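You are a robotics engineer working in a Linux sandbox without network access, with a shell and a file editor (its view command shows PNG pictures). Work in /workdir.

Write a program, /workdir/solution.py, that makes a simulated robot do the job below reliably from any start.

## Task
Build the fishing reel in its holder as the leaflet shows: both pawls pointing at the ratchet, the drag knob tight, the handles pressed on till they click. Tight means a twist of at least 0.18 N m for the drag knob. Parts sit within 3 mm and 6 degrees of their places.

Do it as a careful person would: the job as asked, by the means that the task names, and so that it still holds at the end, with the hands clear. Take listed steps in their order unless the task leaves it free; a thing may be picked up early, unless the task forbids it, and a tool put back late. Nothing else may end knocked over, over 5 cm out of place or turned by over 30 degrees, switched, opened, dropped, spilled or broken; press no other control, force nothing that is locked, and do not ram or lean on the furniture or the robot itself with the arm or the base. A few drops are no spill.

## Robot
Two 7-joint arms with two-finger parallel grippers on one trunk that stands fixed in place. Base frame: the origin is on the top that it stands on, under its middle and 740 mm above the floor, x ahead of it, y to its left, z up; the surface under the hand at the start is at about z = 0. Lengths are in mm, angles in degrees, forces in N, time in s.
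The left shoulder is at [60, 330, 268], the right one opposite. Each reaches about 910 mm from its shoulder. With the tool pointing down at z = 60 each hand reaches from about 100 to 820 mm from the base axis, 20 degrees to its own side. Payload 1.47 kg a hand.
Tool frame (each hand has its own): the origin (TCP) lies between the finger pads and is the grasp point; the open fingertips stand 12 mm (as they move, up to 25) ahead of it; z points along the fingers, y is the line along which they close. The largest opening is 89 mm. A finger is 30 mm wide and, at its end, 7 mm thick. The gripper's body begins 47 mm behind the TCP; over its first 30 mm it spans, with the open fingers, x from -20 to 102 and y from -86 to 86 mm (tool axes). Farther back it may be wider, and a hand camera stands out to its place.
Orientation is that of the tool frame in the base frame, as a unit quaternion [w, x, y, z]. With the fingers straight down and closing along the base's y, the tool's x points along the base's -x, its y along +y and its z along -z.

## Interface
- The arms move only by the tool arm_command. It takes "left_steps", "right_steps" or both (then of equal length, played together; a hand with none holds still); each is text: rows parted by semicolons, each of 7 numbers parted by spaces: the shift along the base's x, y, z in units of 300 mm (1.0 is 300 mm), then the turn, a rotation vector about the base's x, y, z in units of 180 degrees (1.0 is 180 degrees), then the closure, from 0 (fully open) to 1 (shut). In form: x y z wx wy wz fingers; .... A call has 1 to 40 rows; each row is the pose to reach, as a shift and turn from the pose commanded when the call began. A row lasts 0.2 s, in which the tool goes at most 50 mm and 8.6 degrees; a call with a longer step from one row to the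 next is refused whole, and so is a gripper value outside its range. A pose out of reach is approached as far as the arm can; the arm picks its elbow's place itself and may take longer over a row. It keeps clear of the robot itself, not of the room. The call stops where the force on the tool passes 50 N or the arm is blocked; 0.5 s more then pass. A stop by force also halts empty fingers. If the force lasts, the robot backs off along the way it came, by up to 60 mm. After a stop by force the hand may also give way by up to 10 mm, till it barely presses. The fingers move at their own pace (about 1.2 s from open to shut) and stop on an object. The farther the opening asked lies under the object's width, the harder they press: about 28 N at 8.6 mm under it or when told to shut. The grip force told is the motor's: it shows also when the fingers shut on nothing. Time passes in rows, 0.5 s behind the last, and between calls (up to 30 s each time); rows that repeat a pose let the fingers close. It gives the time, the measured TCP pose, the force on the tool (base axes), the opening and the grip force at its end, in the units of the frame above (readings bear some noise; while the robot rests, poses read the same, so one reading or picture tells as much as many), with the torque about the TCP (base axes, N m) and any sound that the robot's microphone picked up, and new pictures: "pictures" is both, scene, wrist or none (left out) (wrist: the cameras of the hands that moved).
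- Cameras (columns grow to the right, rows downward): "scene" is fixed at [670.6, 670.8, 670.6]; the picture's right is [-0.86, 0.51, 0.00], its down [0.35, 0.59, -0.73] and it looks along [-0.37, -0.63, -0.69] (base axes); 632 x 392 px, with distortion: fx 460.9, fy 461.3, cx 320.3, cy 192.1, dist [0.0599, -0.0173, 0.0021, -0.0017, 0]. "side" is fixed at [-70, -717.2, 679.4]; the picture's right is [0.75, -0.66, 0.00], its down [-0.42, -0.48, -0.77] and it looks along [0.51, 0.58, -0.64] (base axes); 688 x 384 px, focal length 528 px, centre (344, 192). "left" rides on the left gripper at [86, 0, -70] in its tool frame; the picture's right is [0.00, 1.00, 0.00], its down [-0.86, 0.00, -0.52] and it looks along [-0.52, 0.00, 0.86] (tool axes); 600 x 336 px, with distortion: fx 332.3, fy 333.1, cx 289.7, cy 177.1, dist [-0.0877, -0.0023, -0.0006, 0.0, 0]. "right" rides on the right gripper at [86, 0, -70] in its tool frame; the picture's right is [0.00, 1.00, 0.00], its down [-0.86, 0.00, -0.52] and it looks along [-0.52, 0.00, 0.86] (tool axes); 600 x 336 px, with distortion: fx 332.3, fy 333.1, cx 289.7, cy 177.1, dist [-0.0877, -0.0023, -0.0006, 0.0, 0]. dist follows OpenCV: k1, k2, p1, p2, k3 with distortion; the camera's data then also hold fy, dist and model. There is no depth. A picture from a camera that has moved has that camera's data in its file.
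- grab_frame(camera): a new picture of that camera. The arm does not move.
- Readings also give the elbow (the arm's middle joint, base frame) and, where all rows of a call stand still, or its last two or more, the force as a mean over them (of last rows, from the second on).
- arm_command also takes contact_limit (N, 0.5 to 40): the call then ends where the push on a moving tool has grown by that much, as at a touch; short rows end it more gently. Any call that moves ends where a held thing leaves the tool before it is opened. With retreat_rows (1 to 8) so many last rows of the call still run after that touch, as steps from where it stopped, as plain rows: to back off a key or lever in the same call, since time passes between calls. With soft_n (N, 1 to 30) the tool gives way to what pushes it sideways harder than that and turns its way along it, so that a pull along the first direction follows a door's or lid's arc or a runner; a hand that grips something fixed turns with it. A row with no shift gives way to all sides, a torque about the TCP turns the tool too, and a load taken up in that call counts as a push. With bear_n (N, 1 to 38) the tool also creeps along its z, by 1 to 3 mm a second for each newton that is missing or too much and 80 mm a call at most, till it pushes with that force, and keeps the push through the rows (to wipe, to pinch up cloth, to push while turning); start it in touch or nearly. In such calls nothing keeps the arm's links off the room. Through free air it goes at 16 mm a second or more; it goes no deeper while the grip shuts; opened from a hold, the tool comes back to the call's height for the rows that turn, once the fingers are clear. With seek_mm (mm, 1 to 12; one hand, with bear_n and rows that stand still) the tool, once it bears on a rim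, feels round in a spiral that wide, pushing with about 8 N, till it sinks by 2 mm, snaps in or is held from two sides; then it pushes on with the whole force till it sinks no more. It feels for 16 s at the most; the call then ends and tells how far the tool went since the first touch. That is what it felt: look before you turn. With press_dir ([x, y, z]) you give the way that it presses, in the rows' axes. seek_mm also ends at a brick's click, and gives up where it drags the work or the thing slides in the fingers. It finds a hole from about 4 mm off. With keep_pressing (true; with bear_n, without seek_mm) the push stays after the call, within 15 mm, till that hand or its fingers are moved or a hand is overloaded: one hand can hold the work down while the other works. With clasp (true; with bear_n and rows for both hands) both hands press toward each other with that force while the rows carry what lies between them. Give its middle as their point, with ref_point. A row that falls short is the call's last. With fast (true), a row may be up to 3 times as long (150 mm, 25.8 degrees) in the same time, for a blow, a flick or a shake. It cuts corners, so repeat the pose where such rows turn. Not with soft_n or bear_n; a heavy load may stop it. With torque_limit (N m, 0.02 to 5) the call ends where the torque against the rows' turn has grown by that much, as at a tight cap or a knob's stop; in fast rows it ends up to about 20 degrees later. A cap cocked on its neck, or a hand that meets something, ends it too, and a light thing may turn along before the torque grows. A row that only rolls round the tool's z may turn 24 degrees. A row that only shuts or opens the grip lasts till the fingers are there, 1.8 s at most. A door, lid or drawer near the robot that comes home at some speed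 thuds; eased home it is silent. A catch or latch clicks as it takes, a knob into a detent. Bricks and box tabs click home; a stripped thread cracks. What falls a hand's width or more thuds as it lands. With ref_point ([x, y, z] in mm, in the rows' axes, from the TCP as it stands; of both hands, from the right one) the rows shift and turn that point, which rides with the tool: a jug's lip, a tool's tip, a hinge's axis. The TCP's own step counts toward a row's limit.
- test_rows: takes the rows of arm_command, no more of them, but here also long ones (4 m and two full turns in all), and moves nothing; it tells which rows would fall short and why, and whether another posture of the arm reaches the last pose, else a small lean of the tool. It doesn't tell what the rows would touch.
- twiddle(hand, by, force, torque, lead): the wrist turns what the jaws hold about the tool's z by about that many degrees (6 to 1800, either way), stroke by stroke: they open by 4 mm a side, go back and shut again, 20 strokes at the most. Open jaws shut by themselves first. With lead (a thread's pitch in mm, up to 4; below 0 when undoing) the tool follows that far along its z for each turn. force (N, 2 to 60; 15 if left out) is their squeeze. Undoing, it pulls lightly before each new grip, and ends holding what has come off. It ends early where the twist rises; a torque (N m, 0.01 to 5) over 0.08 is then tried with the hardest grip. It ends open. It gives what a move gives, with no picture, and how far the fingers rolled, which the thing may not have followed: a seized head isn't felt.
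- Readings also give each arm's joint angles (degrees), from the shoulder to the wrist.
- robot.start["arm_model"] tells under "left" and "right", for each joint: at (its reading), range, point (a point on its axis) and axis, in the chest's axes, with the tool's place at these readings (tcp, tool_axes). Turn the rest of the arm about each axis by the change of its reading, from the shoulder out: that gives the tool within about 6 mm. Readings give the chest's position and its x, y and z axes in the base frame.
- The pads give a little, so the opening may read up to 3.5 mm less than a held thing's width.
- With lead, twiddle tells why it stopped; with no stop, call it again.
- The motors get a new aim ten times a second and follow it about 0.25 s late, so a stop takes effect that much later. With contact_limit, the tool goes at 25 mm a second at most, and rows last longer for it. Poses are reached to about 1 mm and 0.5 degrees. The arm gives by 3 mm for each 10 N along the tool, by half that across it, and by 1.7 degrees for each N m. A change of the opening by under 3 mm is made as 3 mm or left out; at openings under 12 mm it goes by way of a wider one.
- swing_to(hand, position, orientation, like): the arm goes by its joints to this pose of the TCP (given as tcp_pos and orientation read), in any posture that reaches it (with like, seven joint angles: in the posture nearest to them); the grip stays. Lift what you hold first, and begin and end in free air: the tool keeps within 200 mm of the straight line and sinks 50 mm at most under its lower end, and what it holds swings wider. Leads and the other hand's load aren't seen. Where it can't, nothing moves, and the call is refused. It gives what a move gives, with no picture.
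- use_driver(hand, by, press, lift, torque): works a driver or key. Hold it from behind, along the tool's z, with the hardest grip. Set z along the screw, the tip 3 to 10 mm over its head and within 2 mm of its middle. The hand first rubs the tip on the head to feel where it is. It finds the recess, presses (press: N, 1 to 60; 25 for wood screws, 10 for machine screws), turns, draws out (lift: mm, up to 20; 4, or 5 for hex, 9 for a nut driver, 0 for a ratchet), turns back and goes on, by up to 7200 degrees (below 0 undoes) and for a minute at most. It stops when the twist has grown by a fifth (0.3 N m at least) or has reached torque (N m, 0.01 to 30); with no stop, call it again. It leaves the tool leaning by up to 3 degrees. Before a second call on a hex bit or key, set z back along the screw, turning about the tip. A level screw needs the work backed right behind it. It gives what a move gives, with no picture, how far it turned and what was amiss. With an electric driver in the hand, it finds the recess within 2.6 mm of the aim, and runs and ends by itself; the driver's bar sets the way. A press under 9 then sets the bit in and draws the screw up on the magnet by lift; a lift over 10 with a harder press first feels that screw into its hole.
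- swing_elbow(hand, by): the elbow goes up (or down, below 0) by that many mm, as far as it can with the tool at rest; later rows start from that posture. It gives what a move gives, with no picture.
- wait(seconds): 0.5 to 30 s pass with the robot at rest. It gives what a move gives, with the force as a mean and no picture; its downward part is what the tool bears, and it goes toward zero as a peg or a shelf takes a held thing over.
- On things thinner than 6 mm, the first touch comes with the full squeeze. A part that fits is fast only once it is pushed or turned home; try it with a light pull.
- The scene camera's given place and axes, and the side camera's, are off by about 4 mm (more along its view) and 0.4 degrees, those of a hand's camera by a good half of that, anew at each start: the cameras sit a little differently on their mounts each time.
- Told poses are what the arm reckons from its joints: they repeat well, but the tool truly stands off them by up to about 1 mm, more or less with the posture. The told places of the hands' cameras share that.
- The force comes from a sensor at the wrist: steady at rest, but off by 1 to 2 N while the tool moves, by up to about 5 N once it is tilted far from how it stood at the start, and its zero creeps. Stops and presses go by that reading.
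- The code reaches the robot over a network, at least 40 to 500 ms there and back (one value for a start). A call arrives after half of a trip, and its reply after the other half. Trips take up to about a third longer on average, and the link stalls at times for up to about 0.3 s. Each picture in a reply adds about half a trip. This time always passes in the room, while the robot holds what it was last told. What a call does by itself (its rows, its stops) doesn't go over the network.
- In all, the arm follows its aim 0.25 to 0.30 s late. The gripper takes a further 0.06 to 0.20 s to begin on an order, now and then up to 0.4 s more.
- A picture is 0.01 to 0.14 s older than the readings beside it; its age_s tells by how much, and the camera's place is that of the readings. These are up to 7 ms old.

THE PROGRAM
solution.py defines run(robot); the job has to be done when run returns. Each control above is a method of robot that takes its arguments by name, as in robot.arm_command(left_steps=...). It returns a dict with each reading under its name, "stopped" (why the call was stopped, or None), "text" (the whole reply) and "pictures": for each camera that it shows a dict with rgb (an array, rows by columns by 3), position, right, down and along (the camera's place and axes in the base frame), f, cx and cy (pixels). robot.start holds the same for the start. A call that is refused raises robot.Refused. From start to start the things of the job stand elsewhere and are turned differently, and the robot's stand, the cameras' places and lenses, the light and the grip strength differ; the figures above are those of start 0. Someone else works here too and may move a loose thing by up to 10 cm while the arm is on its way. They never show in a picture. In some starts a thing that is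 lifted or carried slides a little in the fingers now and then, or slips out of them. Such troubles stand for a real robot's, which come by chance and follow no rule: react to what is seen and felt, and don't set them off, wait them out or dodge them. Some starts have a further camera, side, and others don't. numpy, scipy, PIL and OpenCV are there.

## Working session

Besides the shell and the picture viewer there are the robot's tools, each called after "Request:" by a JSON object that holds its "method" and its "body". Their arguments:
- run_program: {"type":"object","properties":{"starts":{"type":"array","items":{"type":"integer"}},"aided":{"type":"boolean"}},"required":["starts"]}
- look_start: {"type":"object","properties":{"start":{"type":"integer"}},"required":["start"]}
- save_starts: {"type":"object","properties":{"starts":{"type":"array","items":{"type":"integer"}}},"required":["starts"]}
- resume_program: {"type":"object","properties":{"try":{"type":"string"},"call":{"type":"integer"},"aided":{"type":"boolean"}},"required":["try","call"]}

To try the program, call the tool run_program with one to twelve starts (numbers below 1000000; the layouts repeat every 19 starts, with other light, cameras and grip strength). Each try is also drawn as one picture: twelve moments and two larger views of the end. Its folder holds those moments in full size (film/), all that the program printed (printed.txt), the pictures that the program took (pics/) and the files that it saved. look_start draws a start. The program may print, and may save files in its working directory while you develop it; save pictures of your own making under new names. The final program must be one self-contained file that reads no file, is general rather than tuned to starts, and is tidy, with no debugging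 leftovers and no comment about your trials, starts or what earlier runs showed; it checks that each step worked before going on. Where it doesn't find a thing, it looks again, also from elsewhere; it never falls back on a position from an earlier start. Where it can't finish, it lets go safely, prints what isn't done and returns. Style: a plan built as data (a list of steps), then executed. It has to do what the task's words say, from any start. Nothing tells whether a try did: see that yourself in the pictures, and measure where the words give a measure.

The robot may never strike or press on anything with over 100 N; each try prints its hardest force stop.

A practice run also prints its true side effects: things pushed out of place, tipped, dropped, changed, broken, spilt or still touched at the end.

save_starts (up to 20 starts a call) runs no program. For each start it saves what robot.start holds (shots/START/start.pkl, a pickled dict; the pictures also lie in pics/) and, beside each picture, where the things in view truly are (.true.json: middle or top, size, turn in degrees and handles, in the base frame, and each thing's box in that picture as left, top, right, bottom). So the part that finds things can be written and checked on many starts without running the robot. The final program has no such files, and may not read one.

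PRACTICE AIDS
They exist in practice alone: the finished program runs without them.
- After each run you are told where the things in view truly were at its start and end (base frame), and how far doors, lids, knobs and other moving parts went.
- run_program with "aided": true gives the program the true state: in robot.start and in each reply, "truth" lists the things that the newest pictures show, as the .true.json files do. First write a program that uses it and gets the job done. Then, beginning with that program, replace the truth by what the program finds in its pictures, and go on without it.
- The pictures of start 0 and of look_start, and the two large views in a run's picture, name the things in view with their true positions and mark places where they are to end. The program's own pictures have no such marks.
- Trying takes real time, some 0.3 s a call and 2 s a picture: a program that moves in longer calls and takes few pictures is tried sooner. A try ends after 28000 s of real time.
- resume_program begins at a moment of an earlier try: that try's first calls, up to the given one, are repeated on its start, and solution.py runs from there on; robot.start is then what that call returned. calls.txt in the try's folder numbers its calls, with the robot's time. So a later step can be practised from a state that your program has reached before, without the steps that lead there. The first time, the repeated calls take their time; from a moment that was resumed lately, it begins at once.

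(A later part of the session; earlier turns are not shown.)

```bash
cd /workdir && cat src/f_job.py
```

```text
# ---------------------------------------------------------------- finding and moving parts

SURVEY = [(450, 300, 0, -31), (340, 430, 90, -31), (310, 330, 0, -10), (210, 120, -20, -31), (330, 40, -90, -31)]
CALIBRATION = [(240, -70, 0), (240, 100, 0), (360, 100, -31), (240, 10, -31), (240, 10, 8)]
SPARE = 8       # by so much the fingers stand wider than a part before they take it and after they let go


@dataclass
class Way:
    """How a part is carried: the tool's pose on it, the pose that it is to get, and the postures over both ends."""
    arm: Arm
    part: Thing
    grasp: np.ndarray
    goal: np.ndarray
    start: np.ndarray
    end: np.ndarray


def facing(part):
    """The heading from a part's bottom to its top if it lies on its side, and else that of its x axis."""
    axis = part.pose[:, 2 if 45 < tilt_of(part.pose) < 135 else 0]
    return np.degrees(np.arctan2(axis[1], axis[0]))


def leaning(point, head, lean, width):
    """The leaning tool with the low corners of its fingertips at a point's height, a little past it."""
    side = np.sign(lean)
    past = side * 85 / max(abs(lean), 6)
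    return flat(*point, head) @ pointing((past, 0, 0), 0, lean) @ shift(-15 * side, 0, -fingertip(width))


def grasps(part, dropped, leans=(0,)):
    """Tool poses on a part, in its own frame: across its axis, and straight down or at other leans."""
    kind = part.kind
    if part.lie:
        point = np.r_[part.middle[:2], part.bottom + 2]
        return [inv(part.pose) @ leaning(point, facing(part) + part.lie.head + head, lean, part.width)
                for head in (0, 180) for lean in leans]
    heads, tips = kind.heads, max(kind.tips, 0.7) if kind in dropped else kind.tips
    if any(leans) and kind.round_from:
        heads, tips = range(0, 360, 15), kind.round_from
    return [leaning((0, 0, tips), head, lean, kind.width) for head in heads for lean in leans]


def grasps_to_turn(part):
    """Tool poses on a lying part that lean far enough to turn it toward upright with the fingers clear of the table."""
    point, tip = apply(part.pose, (0, 0, part.lie.reach)), fingertip(part.width)
    heads = np.arange(180, 540, max(part.kind.period, 30)) if part.lie.tilt == 180 else [180]
    holds = [inv(part.pose) @ pointing(point, facing(part) + head, -lean)
             @ shift(max(15 - (point[2] - part.bottom - 1.8) / np.sin(np.radians(lean)), 0), 0, -tip)
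             for head in heads for lean in (58, 50, 65)]
    return [grasp for grasp in holds if apply(turned_on(part, grasp) @ grasp, (15, 0, tip))[2] > 1]


def turned_on(part, grasp):
    """The pose over the origin in which a lying part is let go, once the hand has leant over with it."""
    return part.shape.resting(part.pose @ grasp @ turn(y=part.lie.then - tilt_of(part.pose)) @ inv(grasp))


class Bench:
    """The two arms at the table: they find parts and carry them about."""

    def __init__(self, robot):
        self.robot = robot
        self.readings = dict(robot.start)
        self.room = Room()
        self.arms = [Arm(robot, side, self.readings, self.room) for side in ("left", "right")]
        self.arms[0].other, self.arms[1].other = self.arms[::-1]
        self.surveys = 0

    def busy_first(self):
        return sorted(self.arms, key=lambda arm: arm.idle)

    def survey(self):
        """Looks over the whole table, each time from somewhat different places, and notes what lies there."""
        room, views = self.room, []
        aside = 20 * np.sin(2.0 * self.surveys)
        self.surveys += 1
        for arm in self.busy_first():
            arm.rise()
            arm.grip(FULL_WIDTH)
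            for x, y, head, lean in SURVEY:
                arm.go(pointing((x + abs(aside), (y + aside) * arm.outward, 330), (head + aside) * arm.outward, lean))
                views.append(arm.look())
                views[-1].leave_out(room.body + room.reel[1:])
        chart = room.chart = Chart(views)

        def search(kind, yaws, near=(350, 0), reach=620):
            thing, score = chart.search(kind, [flat(*near, 0, yaw) for yaw in yaws], int(reach / chart.CELL))
            note("chart", kind.name, thing.pose[:2, 3], yaw_of(thing.pose), score)
            if score < 0.45:
                return []
            chart.leave_out([thing], 3)
            return [thing]

        room.furniture = room.furniture or (search(LEAFLET, range(-24, 25, 2), (620, 0), 300)
                                            + [Thing(WALL, shift(chart.far_edge))])
        room.reel = room.reel or search(HOLDER, range(-20, 21, 2))
        chart.leave_out(room.furniture + room.reel, 3)
        fitted = [thing.kind for thing in room.reel]
        room.loose = []
        room.glimpsed = [thing for kind in (FRAME, SPOOL, BOARD) if kind not in fitted
                         for thing in search(kind, [0] if kind is SPOOL else range(0, kind.period, 6))]
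        room.glimpsed += [Thing(STRANGER, shift(*speck)) for speck in chart.specks()
                          if speck[0] > -20 and abs(speck[1]) < 560]
        note("specks", [thing.pose[:2, 3] for thing in room.glimpsed], chart.far_edge)

    def view_of(self, point, distance, heads=range(0, 360, 30), leans=(-10, -31, 10, 28), arms=None, after=None):
        """A view of a point, by whichever hand gets there more easily; None if neither does.

        After another view, it is taken from a clearly different side from which nothing hides the point.
        """
        tools = [eyeing(point, distance, head, lean) for lean in leans for head in heads]
        drawbacks = 40.0 * (np.arange(len(tools)) // len(heads))
        if after:
            sights = unit(np.array([apply(tool, CAMERA) for tool in tools]) - point)
            lines = point + sights[:, None] * np.arange(12, 100, 4)[:, None]
            drawbacks += 15 * np.maximum(45 - np.degrees(np.arccos(0.999 * sights @ unit(after.eye - point))), 0)
            drawbacks += 40 * np.clip(6 - self.room.gap(lines, np.zeros(lines.shape[1])), 0, 9)
        options = []
        for arm in arms or self.arms:
            joints, costs = arm.postures(tools, FULL_WIDTH)
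            costs += drawbacks + 30 * arm.idle + norm(point - arm.chain.shoulder) / 10
            options += zip(costs, [arm] * len(tools), tools, joints)
        for cost, arm, tool, joints in sorted(options, key=lambda option: option[0])[:4]:
            if cost < np.inf:
                arm.rise()
                arm.grip(FULL_WIDTH)
                try:
                    arm.go(tool, joints)
                except NoWay:
                    continue
                return arm.look()
        return None

    def view_reel(self):
        """A view of the reel from over its middle, with the reel brought to where that shows it."""
        holder = self.room.reel[0]
        view = self.view_of(apply(holder.pose, (0, 0, 40)), 215, [yaw_of(holder.pose)], [-12], self.busy_first()[:1])
        if not view:
            raise NoWay("the reel cannot be looked at")
        self.sight_reel(view, self.room.expected)
        return view

    def sight_reel(self, view, guests=(), play=0.5):
        """Brings the reel to where a view shows it: first with its holder, then alone, since it has play in there."""
        reel = self.room.reel
        share = fit([view], reel, (1.5, 1.5, 0.5, 0, 0, 0.5), guests)
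        note("reel", reel[0], share)
        if reel[1:]:
            inner = fit([view], reel[1:], play * np.array([1, 1, 0, 0, 0, 4]), [reel[0], *guests], reaches=(4, 3, 2, 1.5))
            note("frame", inv(reel[0].pose) @ reel[1].pose, inner)
        if share < 0.2:
            raise Trouble("the reel does not look as it should")

    def last(self, kind):
        return next(thing for thing in reversed(self.room.reel) if thing.kind is kind)

    def identify(self, view, point, kinds):
        """The thing on the table near a point, or None. What may have been dropped is looked at more closely."""
        found = recognise(view, point, kinds, self.room.dropped, self.room.reel)
        if found and found.kind in self.room.dropped and found.kind is not HANDLE:
            return self.track_down(found.kind, view, [found.middle * (1, 1, 0)]) or found
        return found

    def track_down(self, kind, view, points):
        """A part that lies in any way near one of the points, by its edges in that view and in a second one; or None."""
        known = [thing for thing in self.room.reel + self.room.loose if thing.kind is not STRANGER]
        sketch, covers = Sketch(view, known), {}
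        for point in points:
            covers.update(placings(sketch, kind, point, True, int(40 + kind.shape.radius / 3), 3))
        scores = trace([sketch], best_of(covers, 24))
        guesses = [thing for thing in distinct(scores) if scores[thing] > 0.2][:6]
        while guesses:
            near = [thing for thing in guesses if norm(thing.middle - guesses[0].middle) < 45]
            guesses = [thing for thing in guesses if thing not in near]
            found, score = near[0], scores[near[0]] - 0.15
            aside = self.view_of(found.middle, 150 + 2 * kind.shape.radius, leans=(10, -10, 25, -31), after=view)
            if aside:
                starts = [other for thing in near[:3] for other in [thing, *variants(thing, view.eye)[:4]]]
                (found, score), *_ = trace([sketch, Sketch(aside, known)], starts).items()
            if score > 0.27:
                found.level()
                note("tracked", found, score)
                return found
        return None

    def hunt(self, kind, spots):
        """Looks round one spot after the other for a part that may lie on or against anything; tells whether one does."""
        room, looked = self.room, []
        for spot in [spot * (1, 1, 0) for spot in spots]:
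            if all(norm(spot - other) > 60 for other in looked):
                looked.append(spot)
                view = self.view_of(spot, 215 + kind.shape.radius, leans=np.roll((-20, -31, -10, 10), 1 - self.surveys))
                if not view:
                    continue
                view.leave_out([thing for thing in room.body + room.furniture + room.glimpsed
                                if thing.kind not in (WALL, FRAME, SPOOL, BOARD)])
                found = self.track_down(kind, view, room.ledges(spot, 50 + kind.shape.radius / 2))
                if found:
                    room.loose = [found] + [thing for thing in room.loose if thing.kind is not STRANGER
                                            or norm(thing.middle - found.middle) > kind.shape.radius + 15]
                    return True
        return False

    def inspect(self, glimpse):
        """Takes a close look at something glimpsed, and at small things that show well round it."""
        room = self.room
        view = self.view_of(glimpse.middle, 240, leans=np.roll((-10, -31, 10, 28), 2 - 2 * self.surveys))
        near = [glimpse]
        if view:
            view.leave_out([thing for thing in room.things if thing.kind not in (STRANGER, WALL) and thing is not glimpse])
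            near += [thing for thing in room.glimpsed if thing.kind is STRANGER and thing is not glimpse
                     and norm(view.project(thing.middle) - view.centre) < 130
                     and view.free[view.silhouette(thing, 4) > 0].all()]
        for thing in near:
            found = view and self.identify(view, thing.middle * (1, 1, 0), ALIKE[thing.kind])
            if found or thing is glimpse:
                room.glimpsed.remove(thing)
                if found or not view or view.foreign[view.silhouette(thing) > 0].sum() > 100:
                    room.loose.append(found or Thing(STRANGER, thing.pose))
            if found and found.kind is not BOARD:
                view.leave_out([found])
            elif found:
                for peg in PEGS:
                    washers = [Thing(kind, found.pose @ peg) for kind in (CORK, BRASS)]
                    scores = [settle([view], washer) for washer in washers]
                    note("peg", scores)
                    if max(scores) > 0.35:
                        room.loose.append(washers[np.argmax(scores)])

    def find(self, kind):
        """A loose part of that kind: among those known or glimpsed, after a new survey, or hidden among other things."""
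        room = self.room
        hints = [kind] + [BOARD] * (kind in (CORK, BRASS)) + [hint for hint in ALIKE if kind in ALIKE[hint]]
        for again in range(4):
            if again % 2:
                self.survey()
            elif again:
                self.hunt(kind, room.dropped.get(kind, []) + [thing.middle for thing in room.reel + room.glimpsed + room.loose])
            while True:
                for thing in room.loose:
                    if thing.kind is kind:
                        return thing
                glimpses = [thing for thing in room.glimpsed if thing.kind in hints]
                if not glimpses:
                    break
                self.inspect(min(glimpses, key=lambda thing: (hints.index(thing.kind), norm(thing.middle - (300, 0, 0)))))
        raise Trouble(f"no {kind.name} is to be seen")

    def way(self, part, holds, goals_for):
        """The easiest way to bring a part, with one of the grasps, to one of the goals for that grasp; or None."""
        width = part.width + SPARE
        options = []
        for arm in self.arms if holds else ():
            starts, costs = arm.postures([part.pose @ grasp for grasp in holds], width, [part])
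            costs += norm(part.middle - arm.chain.shoulder) / 5
            pairs = []
            for rank, i in enumerate(np.argsort(costs)):
                if costs[i] < np.inf and (rank < 4 or len(pairs) < 200):
                    pairs += [(i, goal) for goal in goals_for(holds[i])]
            if pairs:
                ends, more = arm.postures([goal @ holds[i] for i, goal in pairs], width, [part])
                options += [(costs[i] + cost + abs(end[6] - starts[i, 6]) / 20, Way(arm, part, holds[i], goal, starts[i], end))
                            for (i, goal), end, cost in zip(pairs, ends, more) if cost < np.inf]
        return min(options, key=lambda option: option[0])[1] if options else None

    def way_for(self, part, goals):
        """The way to one of the goals if the part stands upright, and else to a free spot where it is righted."""
        holds = grasps_to_turn(part) if part.lie else grasps(part, self.room.dropped)
        if tilt_of(part.pose) < 3:
            return self.way(part, holds, lambda grasp: goals)
        places = [flat(*spot, yaw) for spot in self.room.free_spots(part.middle, part) for yaw in range(0, 360, 30)]
        return self.way(part, holds, lambda grasp: np.reshape(places, (-1, 4, 4))
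                        @ (turned_on(part, grasp) if part.lie else part.at_rest))

    def fetch(self, kind, goals):
        """Takes a part that can go to one of the goals; it is stood up or put somewhere handier first if need be."""
        for _ in range(6):
            part = self.find(kind)
            way = self.way_for(part, goals)
            ready = way and tilt_of(part.pose) < 3
            way = way or self.way_aside(part, goals)
            self.pick(way)
            if ready:
                return way
            self.set_down(way)
        raise Trouble(f"the {kind.name} could not be made ready")

    def way_aside(self, part, goals):
        """A way to a free spot from which the part can be taken further."""
        lies, rest = part.pose, part.at_rest
        places = []
        for spot in self.room.free_spots((part.middle + self.room.reel[0].middle) / 2, part)[:3]:
            for yaw in range(0, 360, 45):
                part.pose = flat(*spot, yaw) @ rest
                places += [part.pose] if self.way_for(part, goals[::3]) else []
        part.pose = lies
        for leans in ((0,), (0, -15, 15), (-25, 25, -35, 35, -50)):
            way = self.way(part, grasps(part, self.room.dropped, leans), lambda grasp: places)
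            if way:
                return way
        self.room.loose.remove(part)
        for arm in self.arms:
            arm.refused.clear()
        raise Trouble(f"the {part.kind.name} is out of reach")

    def pick(self, way):
        """Takes a part, aiming by the camera on the way down."""
        arm, part, room = way.arm, way.part, self.room
        arm.rise()
        arm.grip(part.width + SPARE)
        arm.go(part.pose @ way.grasp, way.start)
        room.loose.remove(part)
        for height in (40, 6):
            share = settle([arm.look()], part, room.reel, (7, 5, 3, 2, 1.5, 1.5))
            note("pick look", part, share)
            if share < (0.28 if part.kind in room.dropped else 0.36):
                raise Trouble(f"the {part.kind.name} is no longer where it was")
            if arm.slide(shift(z=height) @ part.pose @ way.grasp, 5, contact_limit=4):
                raise Trouble(f"the fingers met something over the {part.kind.name}")
        arm.slide(part.pose @ way.grasp, 1.5, contact_limit=3)
        short = norm((inv(arm.tool) @ part.pose @ way.grasp)[:3, 3])
        if short > 2.5:
            raise Trouble(f"the fingers met something beside the {part.kind.name}")
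        arm.grip(0)
        note("gripped", arm.read("width"), short, arm.read("ft_force"))
        if abs(arm.read("width") - part.width) > 2.5:
            arm.grip(max(part.width, arm.read("width")) + SPARE)
            room.note_fall(part)
            raise Trouble(f"the {part.kind.name} is not in the fingers as it should be")
        in_hand = inv(arm.tool) @ part.pose
        arm.load, arm.in_hand = part, shift(y=-apply(in_hand, part.shape.middle)[1]) @ in_hand
        arm.taken_as, arm.snapped = Thing(part.kind, part.pose), False
        room.chart.bare[room.chart.silhouette(part, 3) > 0] = 1
        arm.rise()
        self.watch_load(arm, arm.look())

    def watch_load(self, arm, view):
        """Notes how the part sits in the fingers now: nearly as before, unless it has clearly slid or turned."""
        part, turns = arm.load, bool(arm.load.kind.period)
        slid = Thing(part.kind, part.pose)
        share = fit([view], [part], (0.7, 0.5, 0.2, 0, 0, 2 * turns), self.room.reel, view.tool, (3, 2, 1.5, 1.5))
        better = fit([view], [slid], (1, 0.5, 2, 0.3, 3, 5 * turns), self.room.reel, view.tool, (9, 7, 5, 3, 2, 1.5, 1.5))
        note("load", part, share, better, *[np.r_[(inv(view.tool) @ p.pose - arm.in_hand)[:3, 3], rotvec(inv(view.tool) @ p.pose @ inv(arm.in_hand))[1:]].round(1) for p in (part, slid)])
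        if better > share + 0.08:
            part.pose = slid.pose
        arm.in_hand = inv(view.tool) @ part.pose

    def set_down(self, way):
        """Puts the part that is held on the table, if the spot is still bare."""
        arm, part, room = way.arm, way.part, self.room
        arm.go(way.goal @ way.grasp, way.end)
        view = arm.look()
        self.watch_load(arm, view)
        view.leave_out([part], 5)
        spot = shift(*apply(way.goal, part.shape.middle)[:2])
        patch = Thing(Kind("patch", Shape(Turned([(part.shape.radius + 18, 0), (part.shape.radius + 18, 1)]))), spot)
        cover = cv2.morphologyEx(view.silhouette(patch) * view.free * (view.foreign > 0.7), cv2.MORPH_OPEN, disc(4))
        if cover.any():
            room.glimpsed.append(Thing(STRANGER, shift(*view.on_level(np.argwhere(cover).mean(0)[::-1], 0))))
            raise Trouble(f"something lies where the {part.kind.name} was to be put down")
        for height, pace in ((5, 5), (-3, 1)):
            if arm.slide(shift(z=height) @ way.goal @ inv(arm.in_hand), pace, contact_limit=2.5):
                break
        note("set down", part, (part.pose @ inv(way.goal))[2, 3])
        room.glimpsed.append(Thing(STRANGER, spot) if part.kind in SMALL else part)
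        self.let_go(arm)

    def let_go(self, arm, spare=SPARE):
        arm.load = None
        arm.grip(arm.read("width") + spare)
        arm.rise()

    def put_away(self, arm, anywhere):
        """Lays the part that is held down as it lay before: on a free spot, or else gently on what is under the hand."""
        part, grasp = arm.load, inv(arm.in_hand)
        goals = [flat(*spot, yaw) @ arm.taken_as.at_rest
                 for spot in self.room.free_spots(part.middle, part) for yaw in range(0, 360, 45)]
        if goals and not anywhere:
            ends, costs = arm.postures([goal @ grasp for goal in goals], arm.taken_as.width + SPARE)
            costs += [norm(goal[:2, 3] - part.middle[:2]) / 10 for goal in goals]
            if costs.min() < np.inf:
                self.set_down(Way(arm, part, grasp, goals[costs.argmin()], None, ends[costs.argmin()]))
                return
        arm.slide(shift(z=-part.bottom - 3) @ arm.aim, 3, contact_limit=2.5)
        self.room.fallen = part
        self.let_go(arm)
```

```bash
cd /workdir && cat src/g_plan.py src/z_dev.py dev/stress.py
```

```text
# ---------------------------------------------------------------- the steps

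class Survey:
    """Finds the holder and the parts."""

    def __str__(self):
        return "look over the table"

    def do(self, bench):
        for arm in bench.arms:
            arm.slide(shift(z=max(350 - arm.aim[2, 3], 0)) @ arm.aim, 40)
        bench.survey()
        if not bench.room.reel:
            raise Trouble("the holder is not to be seen")


class Calibrate:
    """Finds how each camera sits on its hand, from views of the holder."""

    def __str__(self):
        return "measure the cameras on the holder"

    def do(self, bench):
        holder, = bench.room.reel
        top = apply(holder.pose, (0, 0, 16))
        for arm in bench.busy_first():
            views = [bench.view_of(top, distance, [(head - 20) * arm.outward], [lean], [arm])
                     for distance, head, lean in CALIBRATION]
            views = [view for view in views if view]
            share = len(views) > 2 and fit(views, [holder], (5, 5, 0.1, 0, 0, 3), unsure=views, play=(3, 0.3),
                                           reaches=(12, 9, 6, 4, 3, 2, 1.5, 1.5))
            note("calibrated", arm.side, len(views), share, holder, views[0].told, views[0].pose)
            if share < 0.35:
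                raise Trouble("the holder does not look as it should")
            arm.mount = inv(views[0].told) @ views[0].pose


PROBES = [(0, 0), (0, 0), *polar(1.0, np.array([0, 180, 90, 270])), *polar(2.0, np.arange(0, 360, 45))]


@dataclass
class Put:
    """Puts a part on its seat, which is given in the frame of the part that bears it."""
    kind: Kind
    on: Kind
    seat: np.ndarray
    lead_in: float          # how far over the seat the part begins to go on
    slack: float = 1.5      # how far over the seat it may stay
    turns_free: bool = True

    def __str__(self):
        return f"put the {self.kind.name} on the {self.on.name}"

    def do(self, bench):
        room, base = bench.room, bench.last(self.on)
        if room.fallen and self.sits(bench, base, self.seat):
            return
        if room.fallen:
            room.note_fall(room.fallen)
            if not bench.hunt(self.kind, room.dropped[self.kind][:1]):
                bench.survey()
            room.fallen = None
        yaws = range(0, 360, 15 if self.turns_free else self.kind.period)
        way = bench.fetch(self.kind, [base.pose @ self.seat @ turn(z=yaw) for yaw in yaws])
        arm, seat = way.arm, inv(base.pose) @ way.goal
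        arm.go(way.goal @ way.grasp, way.end)
        bench.watch_load(arm, arm.look())
        self.lower(bench, arm, base, seat)
        room.fallen = arm.load
        bench.let_go(arm, 6)
        if not self.sits(bench, base, seat):
            raise Trouble(f"the {self.kind.name} does not sit as it should")

    def lower(self, bench, arm, base, seat):
        """Aims by the camera and lowers gently; where the part is held up, tries a little to each side."""
        def tool_at(height, probe=(0, 0)):
            return shift(*arm.aim[:2, :2] @ probe, height) @ base.pose @ seat @ inv(arm.in_hand)

        height = self.lead_in + 6
        for number, probe in enumerate(PROBES):
            on_its_way = height < self.lead_in - 2
            if not on_its_way:
                arm.slide(tool_at(height), 5, contact_limit=4)
                if number < 2:
                    view = arm.look()
                    bench.sight_reel(view, [arm.load], 0.5 if number else 0.03)
                    bench.watch_load(arm, view)
            probe = np.multiply(probe, 0.5 if on_its_way else 1)
            arm.slide(tool_at(height - (2 if number == 0 else 0), probe), 2, contact_limit=4)
            for level, pace in ((self.lead_in - 14, 1.2), (3, 3), (-2.5, 1.2)):
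                if 0 < level < height or level < -2:
                    if arm.slide(tool_at(level, probe), pace, contact_limit=min(3 + 2 * number * on_its_way, 12)):
                        break
            height = (inv(base.pose @ seat) @ arm.load.pose)[2, 3]
            note("lowered", self.kind.name, number, probe, height, self.lead_in, arm.read("ft_force"), (inv(base.pose @ seat) @ arm.load.pose)[:2, 3])
            if height < self.slack:
                return
            height += 1 if height < self.lead_in - 3 else 3
        raise Trouble(f"the {self.kind.name} does not go on")

    def sits(self, bench, base, seat):
        """Looks whether a part sits there as it should. If it is askew it counts as loose, and if it is absent as fallen."""
        room, kind = bench.room, self.kind
        room.expected = [Thing(kind, base.pose @ seat)]
        view = bench.view_reel()
        room.expected = []
        goal = base.pose @ seat
        tries = [Thing(kind, goal @ turn(z=yaw)) for yaw in kind.yaws(30)]
        shares = np.array([fit([view], [thing], (0.5, 0.5, 1, 0, 0, 8 * bool(kind.period)), room.reel) for thing in tries])
        shares[1:] -= 0 if self.turns_free else 0.06
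        part = tries[shares.argmax()]
        error = inv(goal) @ part.pose
        note("check", part, shares.max(), error[:3, 3], yaw_of(error), shares)
        if shares.max() < 0.42:
            return False
        room.fallen = None
        if norm(error[:2, 3]) > 2 or error[2, 3] > self.slack + 1 or (not self.turns_free and abs(yaw_of(error)) > 3):
            room.loose.insert(0, part)
            return False
        part.pose = goal @ flat(*error[:2, 3], 0, yaw_of(error))
        room.reel.append(part)
        return True


@dataclass
class Recheck:
    """Makes sure that a part that is about to be covered still sits as it should, and else puts it on anew."""
    put: Put

    def __str__(self):
        return f"check the {self.put.kind.name} once more"

    def do(self, bench):
        room, seat = bench.room, (bench.last(self.put.on).pose @ self.put.seat)[:3, 3]
        for part in [thing for thing in room.reel if thing.kind is self.put.kind and norm(thing.pose[:3, 3] - seat) < 5]:
            room.reel.remove(part)
            room.fallen = part
        self.put.do(bench)


@dataclass
class Tighten:
    """Screws the knob down, stroke by stroke, till it takes the twist."""
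    torque: float
    seat: float             # the height on the frame at which the knob comes to bear
    pitch: float = 1.25
    stroke: float = 225

    def __str__(self):
        return "tighten the drag knob"

    def do(self, bench):
        arm, knob, frame = bench.busy_first()[0], bench.last(KNOB), bench.last(FRAME)
        axis = apply(frame.pose, (0, 0, self.seat + 4 + fingertip(KNOB.width)))
        first = arm.chain.azimuth(axis) + self.stroke / 2
        start = pointing(axis, first + wrap(yaw_of(knob.pose) - first, KNOB.period))
        arm.grip(KNOB.width + 12)
        arm.go(start)
        if arm.slide(start, 4, contact_limit=4):
            raise Trouble("the fingers met something beside the drag knob")
        tight = False
        for _ in range(20):
            tight = self.turn_once(arm, start)
            if tight:
                arm.rows((0, 0, 0), (0, 0, 3), 2)
                break
            arm.grip(KNOB.width + 12)
            back = self.turned(arm, start)
            arm.rows(start[:3, 3] - arm.aim[:3, 3], (0, 0, back), max(np.ceil(back / 23), 1))
        bench.let_go(arm, 12)
        if not tight:
            raise Trouble("the drag knob does not get tight")
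        knob.pose = flat(*apply(frame.pose, (0, 0, self.seat)), heading_of(arm.aim))
        view = bench.view_reel()
        seen = Thing(KNOB, knob.pose)
        share = fit([view], [seen], (0.3, 0.3, 3, 0, 0, 8), [thing for thing in bench.room.reel if thing is not knob])
        note("knob", share, (inv(frame.pose) @ seen.pose)[:3, 3])
        if share < 0.36 or seen.bottom - knob.bottom > 2.8:
            raise Trouble("the drag knob is stuck short of the washer")
        fit([view], [bench.last(SPOOL)], (0, 0, 0, 0, 0, 10), bench.room.reel, reaches=(9, 7, 5, 3, 2, 1.5))

    @staticmethod
    def turned(arm, start):
        return (heading_of(start) - heading_of(arm.aim) + 30) % 360 - 30

    def turn_once(self, arm, start):
        """Grips the knob and turns it by one stroke, in small steps while it resists; returns whether it is tight."""
        zero = arm.read("wrist_torque")[2]
        arm.grip(0)
        wary = 0
        while self.turned(arm, start) < self.stroke - 3:
            angle = 3 if wary > 0 else self.stroke - self.turned(arm, start)
            stopped = arm.rows((0, 0, -angle / 360 * self.pitch), (0, 0, -angle), max(np.ceil(angle / 15), 2),
                               torque_limit=0.3 if wary > 0 else 0.07)
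            twist = abs(arm.read("wrist_torque")[2] - zero)
            note("turn", self.turned(arm, start), twist, bool(stopped), arm.read("wrist_torque")[2], arm.read("ft_force"))
            if twist >= self.torque:
                return True
            wary = 8 if stopped or twist > 0.08 else wary - 1
        return False


@dataclass
class Press:
    """Presses the handle that was put on last till it clicks: with shut fingertips that give way to the sides."""
    most: float = 38

    def __str__(self):
        return "press the handle home"

    def do(self, bench):
        arm, handle = bench.busy_first()[0], bench.last(HANDLE)
        top = apply(handle.pose, (0, 0, HANDLE.shape.height + fingertip(0)))
        outward = yaw_of(bench.last(SPOOL).pose)
        tools = [pointing(top, outward + head) for head in (0, 180)]
        joints, costs = arm.postures(tools, 0, [handle])
        arm.grip(0)
        arm.go(tools[costs.argmin()], joints[costs.argmin()])
        arm.slide(shift(z=5) @ tools[costs.argmin()], 5, contact_limit=4)
        zero = arm.read("ft_force")
        for number in range(45):
            *aside, push = arm.read("ft_force") - zero
            note("press", arm.tool[2, 3] - top[2], push, aside, arm.snapped)
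            if arm.snapped or arm.tool[2, 3] < top[2] - 8:
                break
            wiggle = polar(3, 100 * number) * (push > 18)
            if arm.rows((*0.45 * (aside - wiggle) * (push > 2), -1.8 * (push < self.most)), (0, 0, 0), 2):
                break
        arm.rise()
        if not arm.snapped:
            raise Trouble("the handle did not click")


class Clear:
    """Takes the empty hands well away from the reel."""

    def __str__(self):
        return "take the hands clear"

    def do(self, bench):
        for arm in bench.busy_first():
            arm.park()


FIRST_PAWL = Put(PAWL, on=FRAME, seat=flat(32.4, 0, 4, 180), lead_in=14, turns_free=False)
SECOND_PAWL = Put(PAWL, on=FRAME, seat=flat(-32.4, 0, 4, 0), lead_in=14, turns_free=False)
PLAN = [
    Survey(),
    Calibrate(),
    Put(FRAME, on=HOLDER, seat=flat(0, 0, 16, -90), lead_in=8, turns_free=False),
    Put(RATCHET, on=FRAME, seat=flat(0, 0, 4), lead_in=69),
    FIRST_PAWL,
    SECOND_PAWL,
    Put(CORK, on=FRAME, seat=flat(0, 0, 17), lead_in=56),
    Recheck(FIRST_PAWL),
    Recheck(SECOND_PAWL),
    Put(SPOOL, on=FRAME, seat=flat(0, 0, 22), lead_in=51, turns_free=False),
    Put(BRASS, on=FRAME, seat=flat(0, 0, 57), lead_in=16),
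    Put(KNOB, on=FRAME, seat=flat(0, 0, 69), lead_in=4, slack=2),
    Tighten(torque=0.25, seat=61),
    Put(HANDLE, on=SPOOL, seat=flat(40, 0, 25), lead_in=12, slack=4),
    Press(),
    Put(HANDLE, on=SPOOL, seat=flat(-40, 0, 25), lead_in=12, slack=4),
    Press(),
    Clear(),
]
ATTEMPTS = 8


def carry_out(step, bench):
    """Tries a step till it works, each time with empty hands; returns whether it did."""
    for arm in bench.arms:
        arm.refused.clear()
    for left in range(ATTEMPTS, 0, -1):
        try:
            note("STEP", step, ATTEMPTS - left)
            for arm in bench.arms:
                arm.rise()
                if arm.load:
                    bench.put_away(arm, anywhere=left <= 2 and isinstance(step, Clear))
            step.do(bench)
            return True
        except Exception as trouble:
            note(*[] if isinstance(trouble, Trouble) else [traceback.format_exc()]) if not isinstance(trouble, Trouble) else 0
            print(f"{step}: {trouble}")
    return False


def run(robot):
    bench = Bench(robot)
    for number, step in enumerate(PLAN):
        if not carry_out(step, bench):
            carry_out(Clear(), bench)
            print("Not done:", "; ".join(map(str, PLAN[number:])))
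            return
    print("The reel is built.")


import pickle, time, traceback, builtins
np.set_printoptions(suppress=True, precision=2, linewidth=250)
_LOG = open("log.txt", "w"); _SH = []; _ST = {}
def _f(a):
    if isinstance(a, Thing): return a.kind.name + _f(a.pose)
    if isinstance(a, np.ndarray) and a.shape == (4, 4): return "[%.2f %.2f %.2f y%.1f t%.1f]" % (*a[:3, 3], yaw_of(a), tilt_of(a))
    if isinstance(a, (float, np.floating)): return "%.2f" % a
    if isinstance(a, (list, tuple)): return "[" + " ".join(map(_f, a)) + "]"
    return str(a)
def note(*a):
    _LOG.write("%6.1f #%d c%d " % (_ST["r"]["clock"], len(_SH) - 1, _ST["n"]) + " ".join(map(_f, a)) + "\n"); _LOG.flush()
def ranking(tries, scores):
    out = {}; tries = list(tries)
    for t, s in sorted(zip(tries, scores), key=lambda p: -p[1]):
        out.setdefault((t.kind.name, t.lie, abs(t.lean) > 3, int(np.sign(t.pose[:2, 2] @ tries[int(np.argmax(scores))].pose[:2, 2]))), (t, s))
    return list(out.values())[:4]
def print(*a):
    note("PRINT", *a); _ST.setdefault("out", []).append(" ".join(map(str, a))[:110])
_look, _take, _init = Arm.look, Arm.take_reply, Bench.__init__
_View = View.__init__
def _view2(self, picture, *a):
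    _ST["pic"] = picture; _View(self, picture, *a)
View.__init__ = _view2
def _look2(self):
    v = _look(self); _ST["n"] += 1; r = self.readings; s = self.side
    _SH.append(dict(side=s, pic=_ST["pic"], camera=self.camera, p=r[s + "_tcp_pos"], q=r[s + "_orientation"], w=r[s + "_width"], J=r[s + "_joint angles"], mount=self.mount, clock=r["clock"],
                    load=self.load and (self.load.kind.name, self.load.pose), things=[(t.kind.name, t.pose) for t in self.room.things], reel=[(t.kind.name, t.pose) for t in self.room.reel]))
    return v
def _take2(self, reply):
    _ST["n"] += 1; _ST["r"] = reply
    extra = {k: v for k, v in reply.items() if not k.startswith(("left", "right", "chest", "stopped", "head")) and k not in ("text", "clock", "pictures", "truth", "stopped")}
    if extra or (reply["stopped"] and "as was asked" not in reply["stopped"] and "amount asked" not in reply["stopped"]): note("reply", self.side, reply["stopped"], extra, reply[self.side + "_tcp_pos"])
    return _take(self, reply)
Arm.look, Arm.take_reply = _look2, _take2
_run = run
def run(robot):
    _ST.update(r=robot.start, n=0)
    try: _run(robot)
    except Exception:
        note(traceback.format_exc()); print(traceback.format_exc()[-105:])
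    finally:
        pickle.dump(_SH, open("shots.pkl", "wb")); builtins.print("\n".join(_ST.get("out", [])[-5:]))


# practice only: lets parts fall on purpose
_RNG = np.random.default_rng(); _ARM = {"u": None, "n": {}}
_pick, _swing, _lower = Bench.pick, Arm.swing, Put.lower
def _pick2(self, way):
    _pick(self, way); k = way.part.kind.name; _ARM["u"] = None
    if _ARM["n"].get(k, 0) < QUOTA.get(k, 0) and _RNG.random() < CHANCE:
        _ARM["u"] = _RNG.choice([_RNG.uniform(.1, 1), _RNG.uniform(.8, 1), 2], p=[.5, .35, .15])
def _drop(arm, way):
    k = arm.load.kind.name; _ARM["n"][k] = _ARM["n"].get(k, 0) + 1; _ARM["u"] = None
    note("DROP", k, arm.load.middle, way)
    arm.opening = arm.read("width") + 8; load, arm.load = arm.load, None
    arm.rows(way, (0, 0, 0), 3); arm.grip(0); arm.load = load; arm.take_reply(arm.readings)
def _swing2(self, joints, pose=None, splits=4):
    u = _ARM["u"]
    if self.load and u is not None and u <= 1 and pose is not None:
        s = self.read("joint angles"); T = self.chain.forward(np.array([s + max(u - .12, 0) * (joints - s), s + u * (joints - s)]))[0]
        _swing(self, s + max(u - .12, 0) * (joints - s), None, 3); d = (T[1] - T[0])[:3, 3]
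        _drop(self, d * min(1, 70 / (norm(d) + 1e-6)))
    _swing(self, joints, pose, splits)
def _lower2(self, bench, arm, base, seat):
    if _ARM["u"] == 2: _drop(arm, np.array([0, 0, -2.]))
    _lower(self, bench, arm, base, seat)
Bench.pick, Arm.swing, Put.lower = _pick2, _swing2, _lower2
```

```bash
cd /workdir && cat src/d_vision.py
```

```text
# ---------------------------------------------------------------- pictures

SIGHT_LINE = np.r_[np.arange(0.8, 20, 0.8), np.arange(20, 130, 2.0)]


class Image:
    """What views and charts share: free marks the pixels that count, foreign those that are not table."""

    BLUR = 2    # by so many pixels things show larger than they are

    def paint(self, layer, cloud, value):
        cv2.fillConvexPoly(layer, cv2.convexHull((self.project(cloud) * 16).astype(np.int32)), value, shift=4)

    def hide(self, cloud):
        """Leaves out what lies behind the convex hull of some points."""
        self.paint(self.free, cloud, 0)

    def silhouette(self, thing, grown=0):
        layer = np.zeros_like(self.free)
        for slab in thing.shape.slabs:
            self.paint(layer, apply(thing.pose, slab), 1)
        return cv2.dilate(layer, disc(grown))

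    def leave_out(self, things, grown=2):
        for thing in things:
            self.free[self.silhouette(thing, grown) > 0] = 0

    def match(self, thing, reach):
        """Slides a thing by up to reach pixels to where its silhouette stands out best; returns how well, up to 1."""
        inside = self.silhouette(thing)
        around = cv2.dilate(inside, disc(self.BLUR + 4)) - cv2.dilate(inside, disc(self.BLUR))
        if not inside.any():
            return 0.0
        x, y, w, h = cv2.boundingRect(around)
        stencil = (inside / inside.sum() - around / around.sum())[y:y + h, x:x + w].astype(np.float32)
        evidence = np.pad((self.foreign - 0.5) * self.free, reach)[y:y + h + 2 * reach, x:x + w + 2 * reach]
        return self.slide(thing, cv2.matchTemplate(evidence.astype(np.float32), stencil, cv2.TM_CCORR))

    def slide(self, thing, scores):
        """Moves a thing on its level by as many pixels as the best score lies off the middle one; returns that score."""
        _, score, _, best = cv2.minMaxLoc(scores)
        middle = thing.middle
        thing.pose = shift(*self.on_level(self.project(middle) + best - len(scores) // 2, middle[2]) - middle) @ thing.pose
        return score

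    def search(self, kind, poses, reach):
        """A thing of the kind, slid from one of the poses to where it matches best, and how well it does."""
        tries = [Thing(kind, pose) for pose in poses]
        scores = [self.match(thing, reach) for thing in tries]
        return tries[np.argmax(scores)], max(scores)


def disc(radius):
    return cv2.getStructuringElement(cv2.MORPH_ELLIPSE, (2 * radius + 1, 2 * radius + 1))


def edge_strength(slope, brightness):
    return np.clip((slope / (brightness + 30) - 0.025) / 0.09, 0, 1)


def camera_pose(picture):
    pose = shift(*picture["position"])
    pose[:3, :3] = Rotation.from_matrix(np.c_[picture["right"], picture["down"], picture["along"]]).as_matrix()
    return pose


class View(Image):
    """A picture from a hand's camera. camera is its told pose on the tool, mount its true pose from the told one."""

    def __init__(self, picture, camera, mount, width):
        self.image = picture["rgb"].astype(np.float32)
        self.told = camera_pose(picture)
        self.tool = self.told @ inv(camera)
        self.pose = self.told @ mount
        self.focal = np.array([picture["f"], picture.get("fy", picture["f"])])
        self.centre = np.array([picture["cx"], picture["cy"]])
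        self.dist = np.array(picture.get("dist", np.zeros(5)), float)
        self.free = np.pad(np.ones(np.subtract(self.image.shape[:2], 6), np.uint8), 3)
        for cloud in finger_clouds(width):
            self.hide(apply(self.tool, cloud))
        self.levels = np.log(cv2.GaussianBlur(self.image, (0, 0), 0.7) + 6)
        self.foreign = self.unlike_table()
        self.table = np.median(self.levels[self.foreign <= self.foreign[self.free > 0].min() + 0.2], 0)

    @property
    def eye(self):
        return self.pose[:3, 3]

    def project(self, points):
        local = (points - self.eye) @ self.pose[:3, :3]
        x, y = np.moveaxis(local[..., :2] / np.maximum(local[..., 2:], 1.0), -1, 0)
        k1, k2, p1, p2, k3 = self.dist
        r2 = np.minimum(x * x + y * y, 2.0)
        gain = 1 + r2 * (k1 + r2 * (k2 + r2 * k3))
        bent = [x * gain + 2 * p1 * x * y + p2 * (r2 + 2 * x * x), y * gain + 2 * p2 * x * y + p1 * (r2 + 2 * y * y)]
        return np.stack(bent, -1) * self.focal + self.centre

    def paint(self, layer, cloud, value):
        """Paints the part of a cloud's hull that lies in front of the camera."""
        depth = (cloud - self.eye) @ self.pose[:3, 2] - 20
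        front = depth > 0
        share = depth[front, None, None] / (depth[front, None, None] - depth[~front, None])
        cuts = cloud[front, None] + share * (cloud[~front] - cloud[front, None])
        if front.any():
            super().paint(layer, np.vstack([cloud[front], cuts.reshape(-1, 3)]), value)

    def on_level(self, pixel, z):
        """The point at height z that shows at a pixel."""
        lens = np.array([[self.focal[0], 0, self.centre[0]], [0, self.focal[1], self.centre[1]], [0, 0, 1]])
        ray = self.pose[:3, :3] @ np.r_[cv2.undistortPoints(np.array([[pixel]], float), lens, self.dist).ravel(), 1]
        return self.eye + ray * (z - self.eye[2]) / ray[2]

    def sample(self, layer, pixels):
        """A layer's values at a two-dimensional array of pixels; zero outside the picture."""
        return cv2.remap(layer, pixels.astype(np.float32), None, cv2.INTER_LINEAR)

    def unlike_table(self):
        """0 where the table shows and 1 elsewhere: in any light, only the table has R B well over G G."""
        red, green, blue = np.moveaxis(self.levels, -1, 0)
        tint = red + blue - 2 * green
        usual = max(np.percentile(tint[self.free > 0], 80), 0.25)
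        nearby = cv2.morphologyEx(cv2.GaussianBlur(tint, (0, 0), 3), cv2.MORPH_CLOSE, np.ones((71, 71)))
        return np.clip((0.8 - tint / np.clip(nearby, 0.45 * usual, usual)) / 0.55, 0, 1)

    def tone(self, thing):
        """How a thing's colour stands to the table's."""
        inside = self.levels[self.silhouette(thing) * self.free > 0]
        _, green, blue = np.median(inside, 0) - self.table if len(inside) else np.zeros(3)
        return "yellow" if green - blue > 0.2 else "dark" if green < 0.25 else "pale"

    def edges(self, thing, solids):
        """The points on a thing's edges that no solids hide from this view, and their tangents, in its frame."""
        points, tangents = thing.shape.edges(apply(inv(thing.pose), self.eye))
        in_room = apply(thing.pose, points)
        seen = self.sample(self.free, self.project(in_room)[None])[0] > 0
        rays = unit(self.eye - in_room[seen])
        march = (in_room[seen, None] + rays[:, None] * SIGHT_LINE[:, None]).reshape(-1, 3)
        hidden = np.any([other.shape.holds(apply(inv(other.pose), march)) for other in solids], 0)
        seen[seen] = ~hidden.reshape(-1, len(SIGHT_LINE)).any(1)
        return points[seen], tangents[seen]

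    def across(self, points, tangents):
        """The pixels of edge points, with the directions along and across the edge."""
        pixels = self.project(points)
        along = unit(self.project(points + 0.1 * tangents) - pixels)
        return pixels, along, along[:, ::-1] * (-1, 1)

    def snap(self, points, tangents, reach):
        """The picture's nearest edge within reach of each point: pixel, normal and strength from 0 to 1."""
        pixels, along, normal = self.across(points, tangents)
        steps = np.arange(-reach - 2, reach + 2.01, 0.5)
        line = pixels[:, None] + steps[:, None] * normal[:, None]
        profile = np.mean([self.sample(self.image, line + k * along[:, None]) for k in (-1, 0, 1)], 0)
        slope = 2 * norm(gaussian_filter1d(profile, 1.3, axis=1, order=1, mode="nearest"), axis=2)
        peak = (slope >= np.roll(slope, 1, 1)) & (slope > np.roll(slope, -1, 1)) & (np.abs(steps) <= reach)
        best = np.argmax(np.sqrt(slope * peak) * np.exp(-0.5 * (steps / (0.6 * reach)) ** 2), 1)
        best, rows = np.clip(best, 1, len(steps) - 2), np.arange(len(points))
        before, top, after = (slope[rows, best + k] for k in (-1, 0, 1))
        offset = steps[best] + 0.5 * np.clip(0.5 * (before - after) / np.minimum(before - 2 * top + after, -1e-6), -1, 1)
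        return pixels + offset[:, None] * normal, normal, edge_strength(top * peak[rows, best], profile.mean((1, 2)))


class Sketch(View):
    """A view in which things are matched by their edges alone, and only to edges that no known thing accounts for."""

    NORMALS = polar(1, np.arange(0, 180, 22.5))
    MARGIN = 80

    def __init__(self, view, known):
        vars(self).update(vars(view))
        self.known = known
        smooth = cv2.GaussianBlur(self.image, (0, 0), 0.8)
        right, down = (cv2.Sobel(smooth, cv2.CV_32F, *order, scale=1 / 8) for order in ((1, 0), (0, 1)))
        slopes = np.array([norm(right * x + down * y, axis=2) for x, y in self.NORMALS], np.float32)
        steepest = slopes.max(0) + 1e-6
        strength = edge_strength(steepest, smooth.mean(2)) * self.free
        grid = np.stack(np.meshgrid(*map(np.arange, self.free.shape[::-1])), -1)
        pixels, along, normals = map(np.vstack, zip(*[self.outline(thing, known) for thing in known]))
        self.layers = []
        for normal, slope in zip(self.NORMALS, slopes):
            ridge = slope >= np.maximum(self.sample(slope, grid + normal), self.sample(slope, grid - normal))
            layer = (strength * ridge * (slope / steepest) ** 4).astype(np.float32)
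            strokes = (pixels[:, None] + along[:, None] * [[-5], [5]])[np.abs(normals @ normal) > 0.8]
            cv2.polylines(layer, list(np.round(strokes).astype(np.int32)), False, 0, 3)
            spread = np.max([cv2.dilate(layer, disc(off)) * np.exp(-off ** 2 / 7) for off in range(5)], 0)
            self.layers.append(np.pad(spread.astype(np.float32), self.MARGIN))

    def outline(self, thing, solids):
        points, tangents = self.edges(thing, solids)
        return self.across(apply(thing.pose, points), tangents @ thing.pose[:3, :3].T)

    def match(self, thing, reach):
        """Slides a thing to where its edges, of all directions alike, are met best; returns how well, up to 1."""
        pixels, _, normals = self.outline(thing, [thing])
        if not len(pixels):
            return 0.0
        ways = np.abs(normals @ self.NORMALS.T).argmax(1)
        weights = 1 / (np.bincount(ways)[ways] + len(ways) / 12)
        weights *= min(3 * len(ways) / len(thing.shape.edges(self.eye)[0]), 1) / weights.sum()
        corners, size = np.round(pixels).astype(int) + self.MARGIN - reach, 2 * reach + 1
        return self.slide(thing, sum(weight * self.layers[way][y:y + size, x:x + size]
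                                     for weight, way, (x, y) in zip(weights.tolist(), ways, corners)))


class Chart(Image):
    """The table from straight above, put together from views: a cell is foreign if none shows table there."""

    BLUR = 0
    CELL = 2.5
    CORNER = np.array([-100.0, -640.0])

    def __init__(self, views):
        cells = np.stack(np.meshgrid(np.arange(360), np.arange(512)), -1)
        points = np.dstack([self.CORNER + self.CELL * cells, np.full(cells.shape[:2], 3.0)])
        self.foreign = np.ones(cells.shape[:2], np.float32)
        self.free = np.zeros(cells.shape[:2], np.uint8)
        for view in views:
            pixels = view.project(points)
            seen = view.sample(view.free * 255, pixels) == 255
            shown = view.sample(cv2.dilate(view.foreign, disc(1)), pixels)
            self.foreign[seen] = np.minimum(self.foreign, shown)[seen]
            self.free[seen] = 1
        plain = cv2.morphologyEx(self.free * (self.foreign < 0.2), cv2.MORPH_OPEN, disc(4))
        _, labels, stats, _ = cv2.connectedComponentsWithStats(plain, connectivity=4)
        self.bare = (labels == 1 + stats[1:, cv2.CC_STAT_AREA].argmax()).astype(np.uint8)
        self.table = cv2.convexHull(cv2.findNonZero(self.bare))
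        self.far_edge = self.on_level(self.table[:, 0].max(0), 0)[0]

    def project(self, points):
        return (points[..., :2] - self.CORNER) / self.CELL

    def on_level(self, cell, z):
        return np.r_[self.CORNER + self.CELL * np.asarray(cell), z]

    def specks(self):
        """The middles of patches on the table that are as small as a small part."""
        _, _, stats, middles = cv2.connectedComponentsWithStats(self.free * (self.foreign > 0.5))
        return [self.on_level(middle, 0) for (*_, w, h, area), middle in zip(stats[1:], middles[1:])
                if area * self.CELL ** 2 > 70 and max(w, h) * self.CELL < 80
                and cv2.pointPolygonTest(self.table, tuple(middle), True) > 2]


def finger_clouds(width):
    """Corners of boxes round the fingers and their links, in the tool frame."""
    tip, half = fingertip(width), width / 2
    boxes = [(16, -0.5, 8.5, tip + 0.3, tip - 60), (12, 0, 15, tip - 13, tip - 60), (16, 0, 25, tip - 44, tip - 70)]
    return [np.array([(x, side * (half + y), z) for x in (-reach, reach) for y in ys for z in (z0, z1)])
            for side in (-1, 1) for reach, *ys, z0, z1 in boxes]


def fit(views, group, leeway, fixed=(), axes=np.eye(4), reaches=(5, 3, 2, 1.5, 1.5), unsure=(), play=(1, 0)):
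    """Moves a group of things as one till their edges lie on those in the pictures; returns the share that does.

    leeway is the spread of three shifts and three turns along the axes, about the first thing's middle.
    Fixed things only hide others. The cameras of unsure views are moved too, all alike, with that play in shift and turn.
    """
    starts, eyes = [thing.pose for thing in group], [view.pose for view in unsure]
    pivot = shift(*group[0].middle - axes[:3, 3]) @ axes
    leeway = np.r_[leeway, np.repeat(play, 3) * bool(unsure)]
    active = np.flatnonzero(leeway)
    state = np.zeros(12)

    def misses(values):
        for thing, start in zip(group, starts):
            thing.pose = pivot @ nudge(values[:6]) @ inv(pivot) @ start
        for view, eye in zip(unsure, eyes):
            view.pose = eye @ nudge(values[6:])
        return np.concatenate([np.sum((view.project(apply(thing.pose, points)) - pixels) * normals, 1)
                               for view, thing, points, pixels, normals, _ in matches])

    for reach in reaches:
        matches = []
        for view in views:
            for thing in group:
                points, tangents = view.edges(thing, {*group, *fixed})
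                if len(points):
                    found = view.snap(apply(thing.pose, points), tangents @ thing.pose[:3, :3].T, reach)
                    matches.append((view, thing, points, *found))
        if not matches:
            return 0.0
        strength = np.concatenate([match[5] for match in matches])
        miss = misses(state)
        J = np.array([(misses(state + 0.01 * np.eye(12)[i]) - miss) / 0.01 for i in active]).T
        prior, step = leeway[active] ** -2.0, np.zeros(len(active))
        for _ in range(8):
            weight = strength / (1 + ((miss + J @ step) / (0.25 * reach)) ** 2)
            step = np.linalg.solve(J.T @ (J * weight[:, None]) + np.diag(prior),
                                   -J.T @ (weight * miss) - prior * state[active])
        state[active] += step
        met = strength * np.exp(-0.5 * (misses(state) / 0.7) ** 2)
    return met.sum() / max(len(met), 20)


def settle(views, thing, fixed=(), reaches=(5, 3, 2, 1.5, 1.5), slant=0):
    """Fits a thing at rest: on something level, unless it leans already or is given leeway to slant."""
    slant = slant or 4 * (abs(thing.lean) > 3)
    turns = 10 if thing.kind.period or thing.lie else 0
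    return fit(views, [thing], (3, 3, slant / 2.5, slant, slant, turns), fixed, reaches=reaches, unsure=views[1:])


def best_of(scores, count):
    """The entries with the highest scores, the best first."""
    return dict(sorted(scores.items(), key=lambda entry: -entry[1])[:count])


def placings(view, kind, point, upset, reach, count):
    """For each way in which a part can rest near a point, the few that match the view best, and how well."""
    covers = {}
    for rests in kind.rests(upset):
        things = [Thing(kind, shift(*point) @ rest) for rest in rests]
        covers.update(best_of({thing: view.match(thing, reach) for thing in things}, count))
    return covers


def likeness(views, thing, fixed, **options):
    """Fits a thing and tells how much its edges, its outline and its colour are like what the views show."""
    views = [copy(view) for view in views]
    share = settle(views, thing, fixed, **options)
    cover = np.mean([view.match(Thing(thing.kind, thing.pose), 0) for view in views])
    likely = (thing.bottom > -5) * (1 - min(abs(thing.lean), 15) / 120)
    return share * cover * likely * (1 if thing.kind.tone in ("", views[0].tone(thing)) else 0.65)


def recognise(view, point, kinds, dropped, fixed):
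    """The thing of one of the kinds that rests on the table near a point, or None."""
    covers = {}
    for kind in kinds:
        covers.update(placings(view, kind, point, kind in dropped or kind is HANDLE, int(20 + kind.shape.radius / 2), 24))
    least = max(max(covers.values()) - 0.15, 0.35)
    scores = {thing: likeness([view], thing, fixed) for thing, cover in covers.items() if cover > least}
    note("recognise", point, ranking(scores, list(scores.values())), least)
    return max(scores, key=scores.get) if scores and max(scores.values()) > 0.34 else None


def variants(thing, eye):
    """Things that look much like this one from a place: four farther or nearer, and others tipped or turned."""
    pivot = apply(thing.pose, thing.shape.edges(apply(inv(thing.pose), eye))[0].mean(0))
    steps = [(*unit(eye - pivot) * way, 0, 0, 0) for way in (-20, -10, 10, 20)]
    steps += [(0, 0, 0, *polar(min(16, 900 / thing.shape.radius), way), 0) for way in range(0, 360, 60)]
    steps += [(0, 0, 0, 0, 0, yaw) for yaw in (-15, 15)]
    return [Thing(thing.kind, shift(*pivot) @ nudge(step) @ shift(*-pivot) @ thing.pose) for step in steps]


def trace(sketches, starts):
    """Fits things freely, and variants of the best ones; returns their likeness, the best first."""
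    def fitted(things):
        for thing in things:
            sketches[0].match(thing, 5)
        return {thing: likeness(sketches, thing, sketches[0].known, reaches=(7, 5, 4, 3, 2, 1.5, 1.5), slant=7)
                for thing in things}

    waiting, done = fitted(starts), {}
    while waiting and len(done) < 6:
        thing = max(waiting, key=waiting.get)
        done[thing] = waiting.pop(thing)
        (other, score), = best_of(fitted(variants(thing, sketches[0].eye)), 1).items()
        if score > done[thing] + 0.01:
            waiting[other] = score
    note("trace", len(sketches), ranking({**waiting, **done}, [*waiting.values(), *done.values()]))
    return best_of({**waiting, **done}, None)


def distinct(things):
    """The first of the things that lie at about the same place and point about the same way."""
    kept = []
    for thing in things:
        if all(norm(thing.middle - other.middle) > 25 or thing.pose[:3, 2] @ other.pose[:3, 2] < 0.9
               or (thing.kind.period == 360 and thing.pose[:3, 0] @ other.pose[:3, 0] < 0.8) for other in kept):
            kept.append(thing)
    return kept
```

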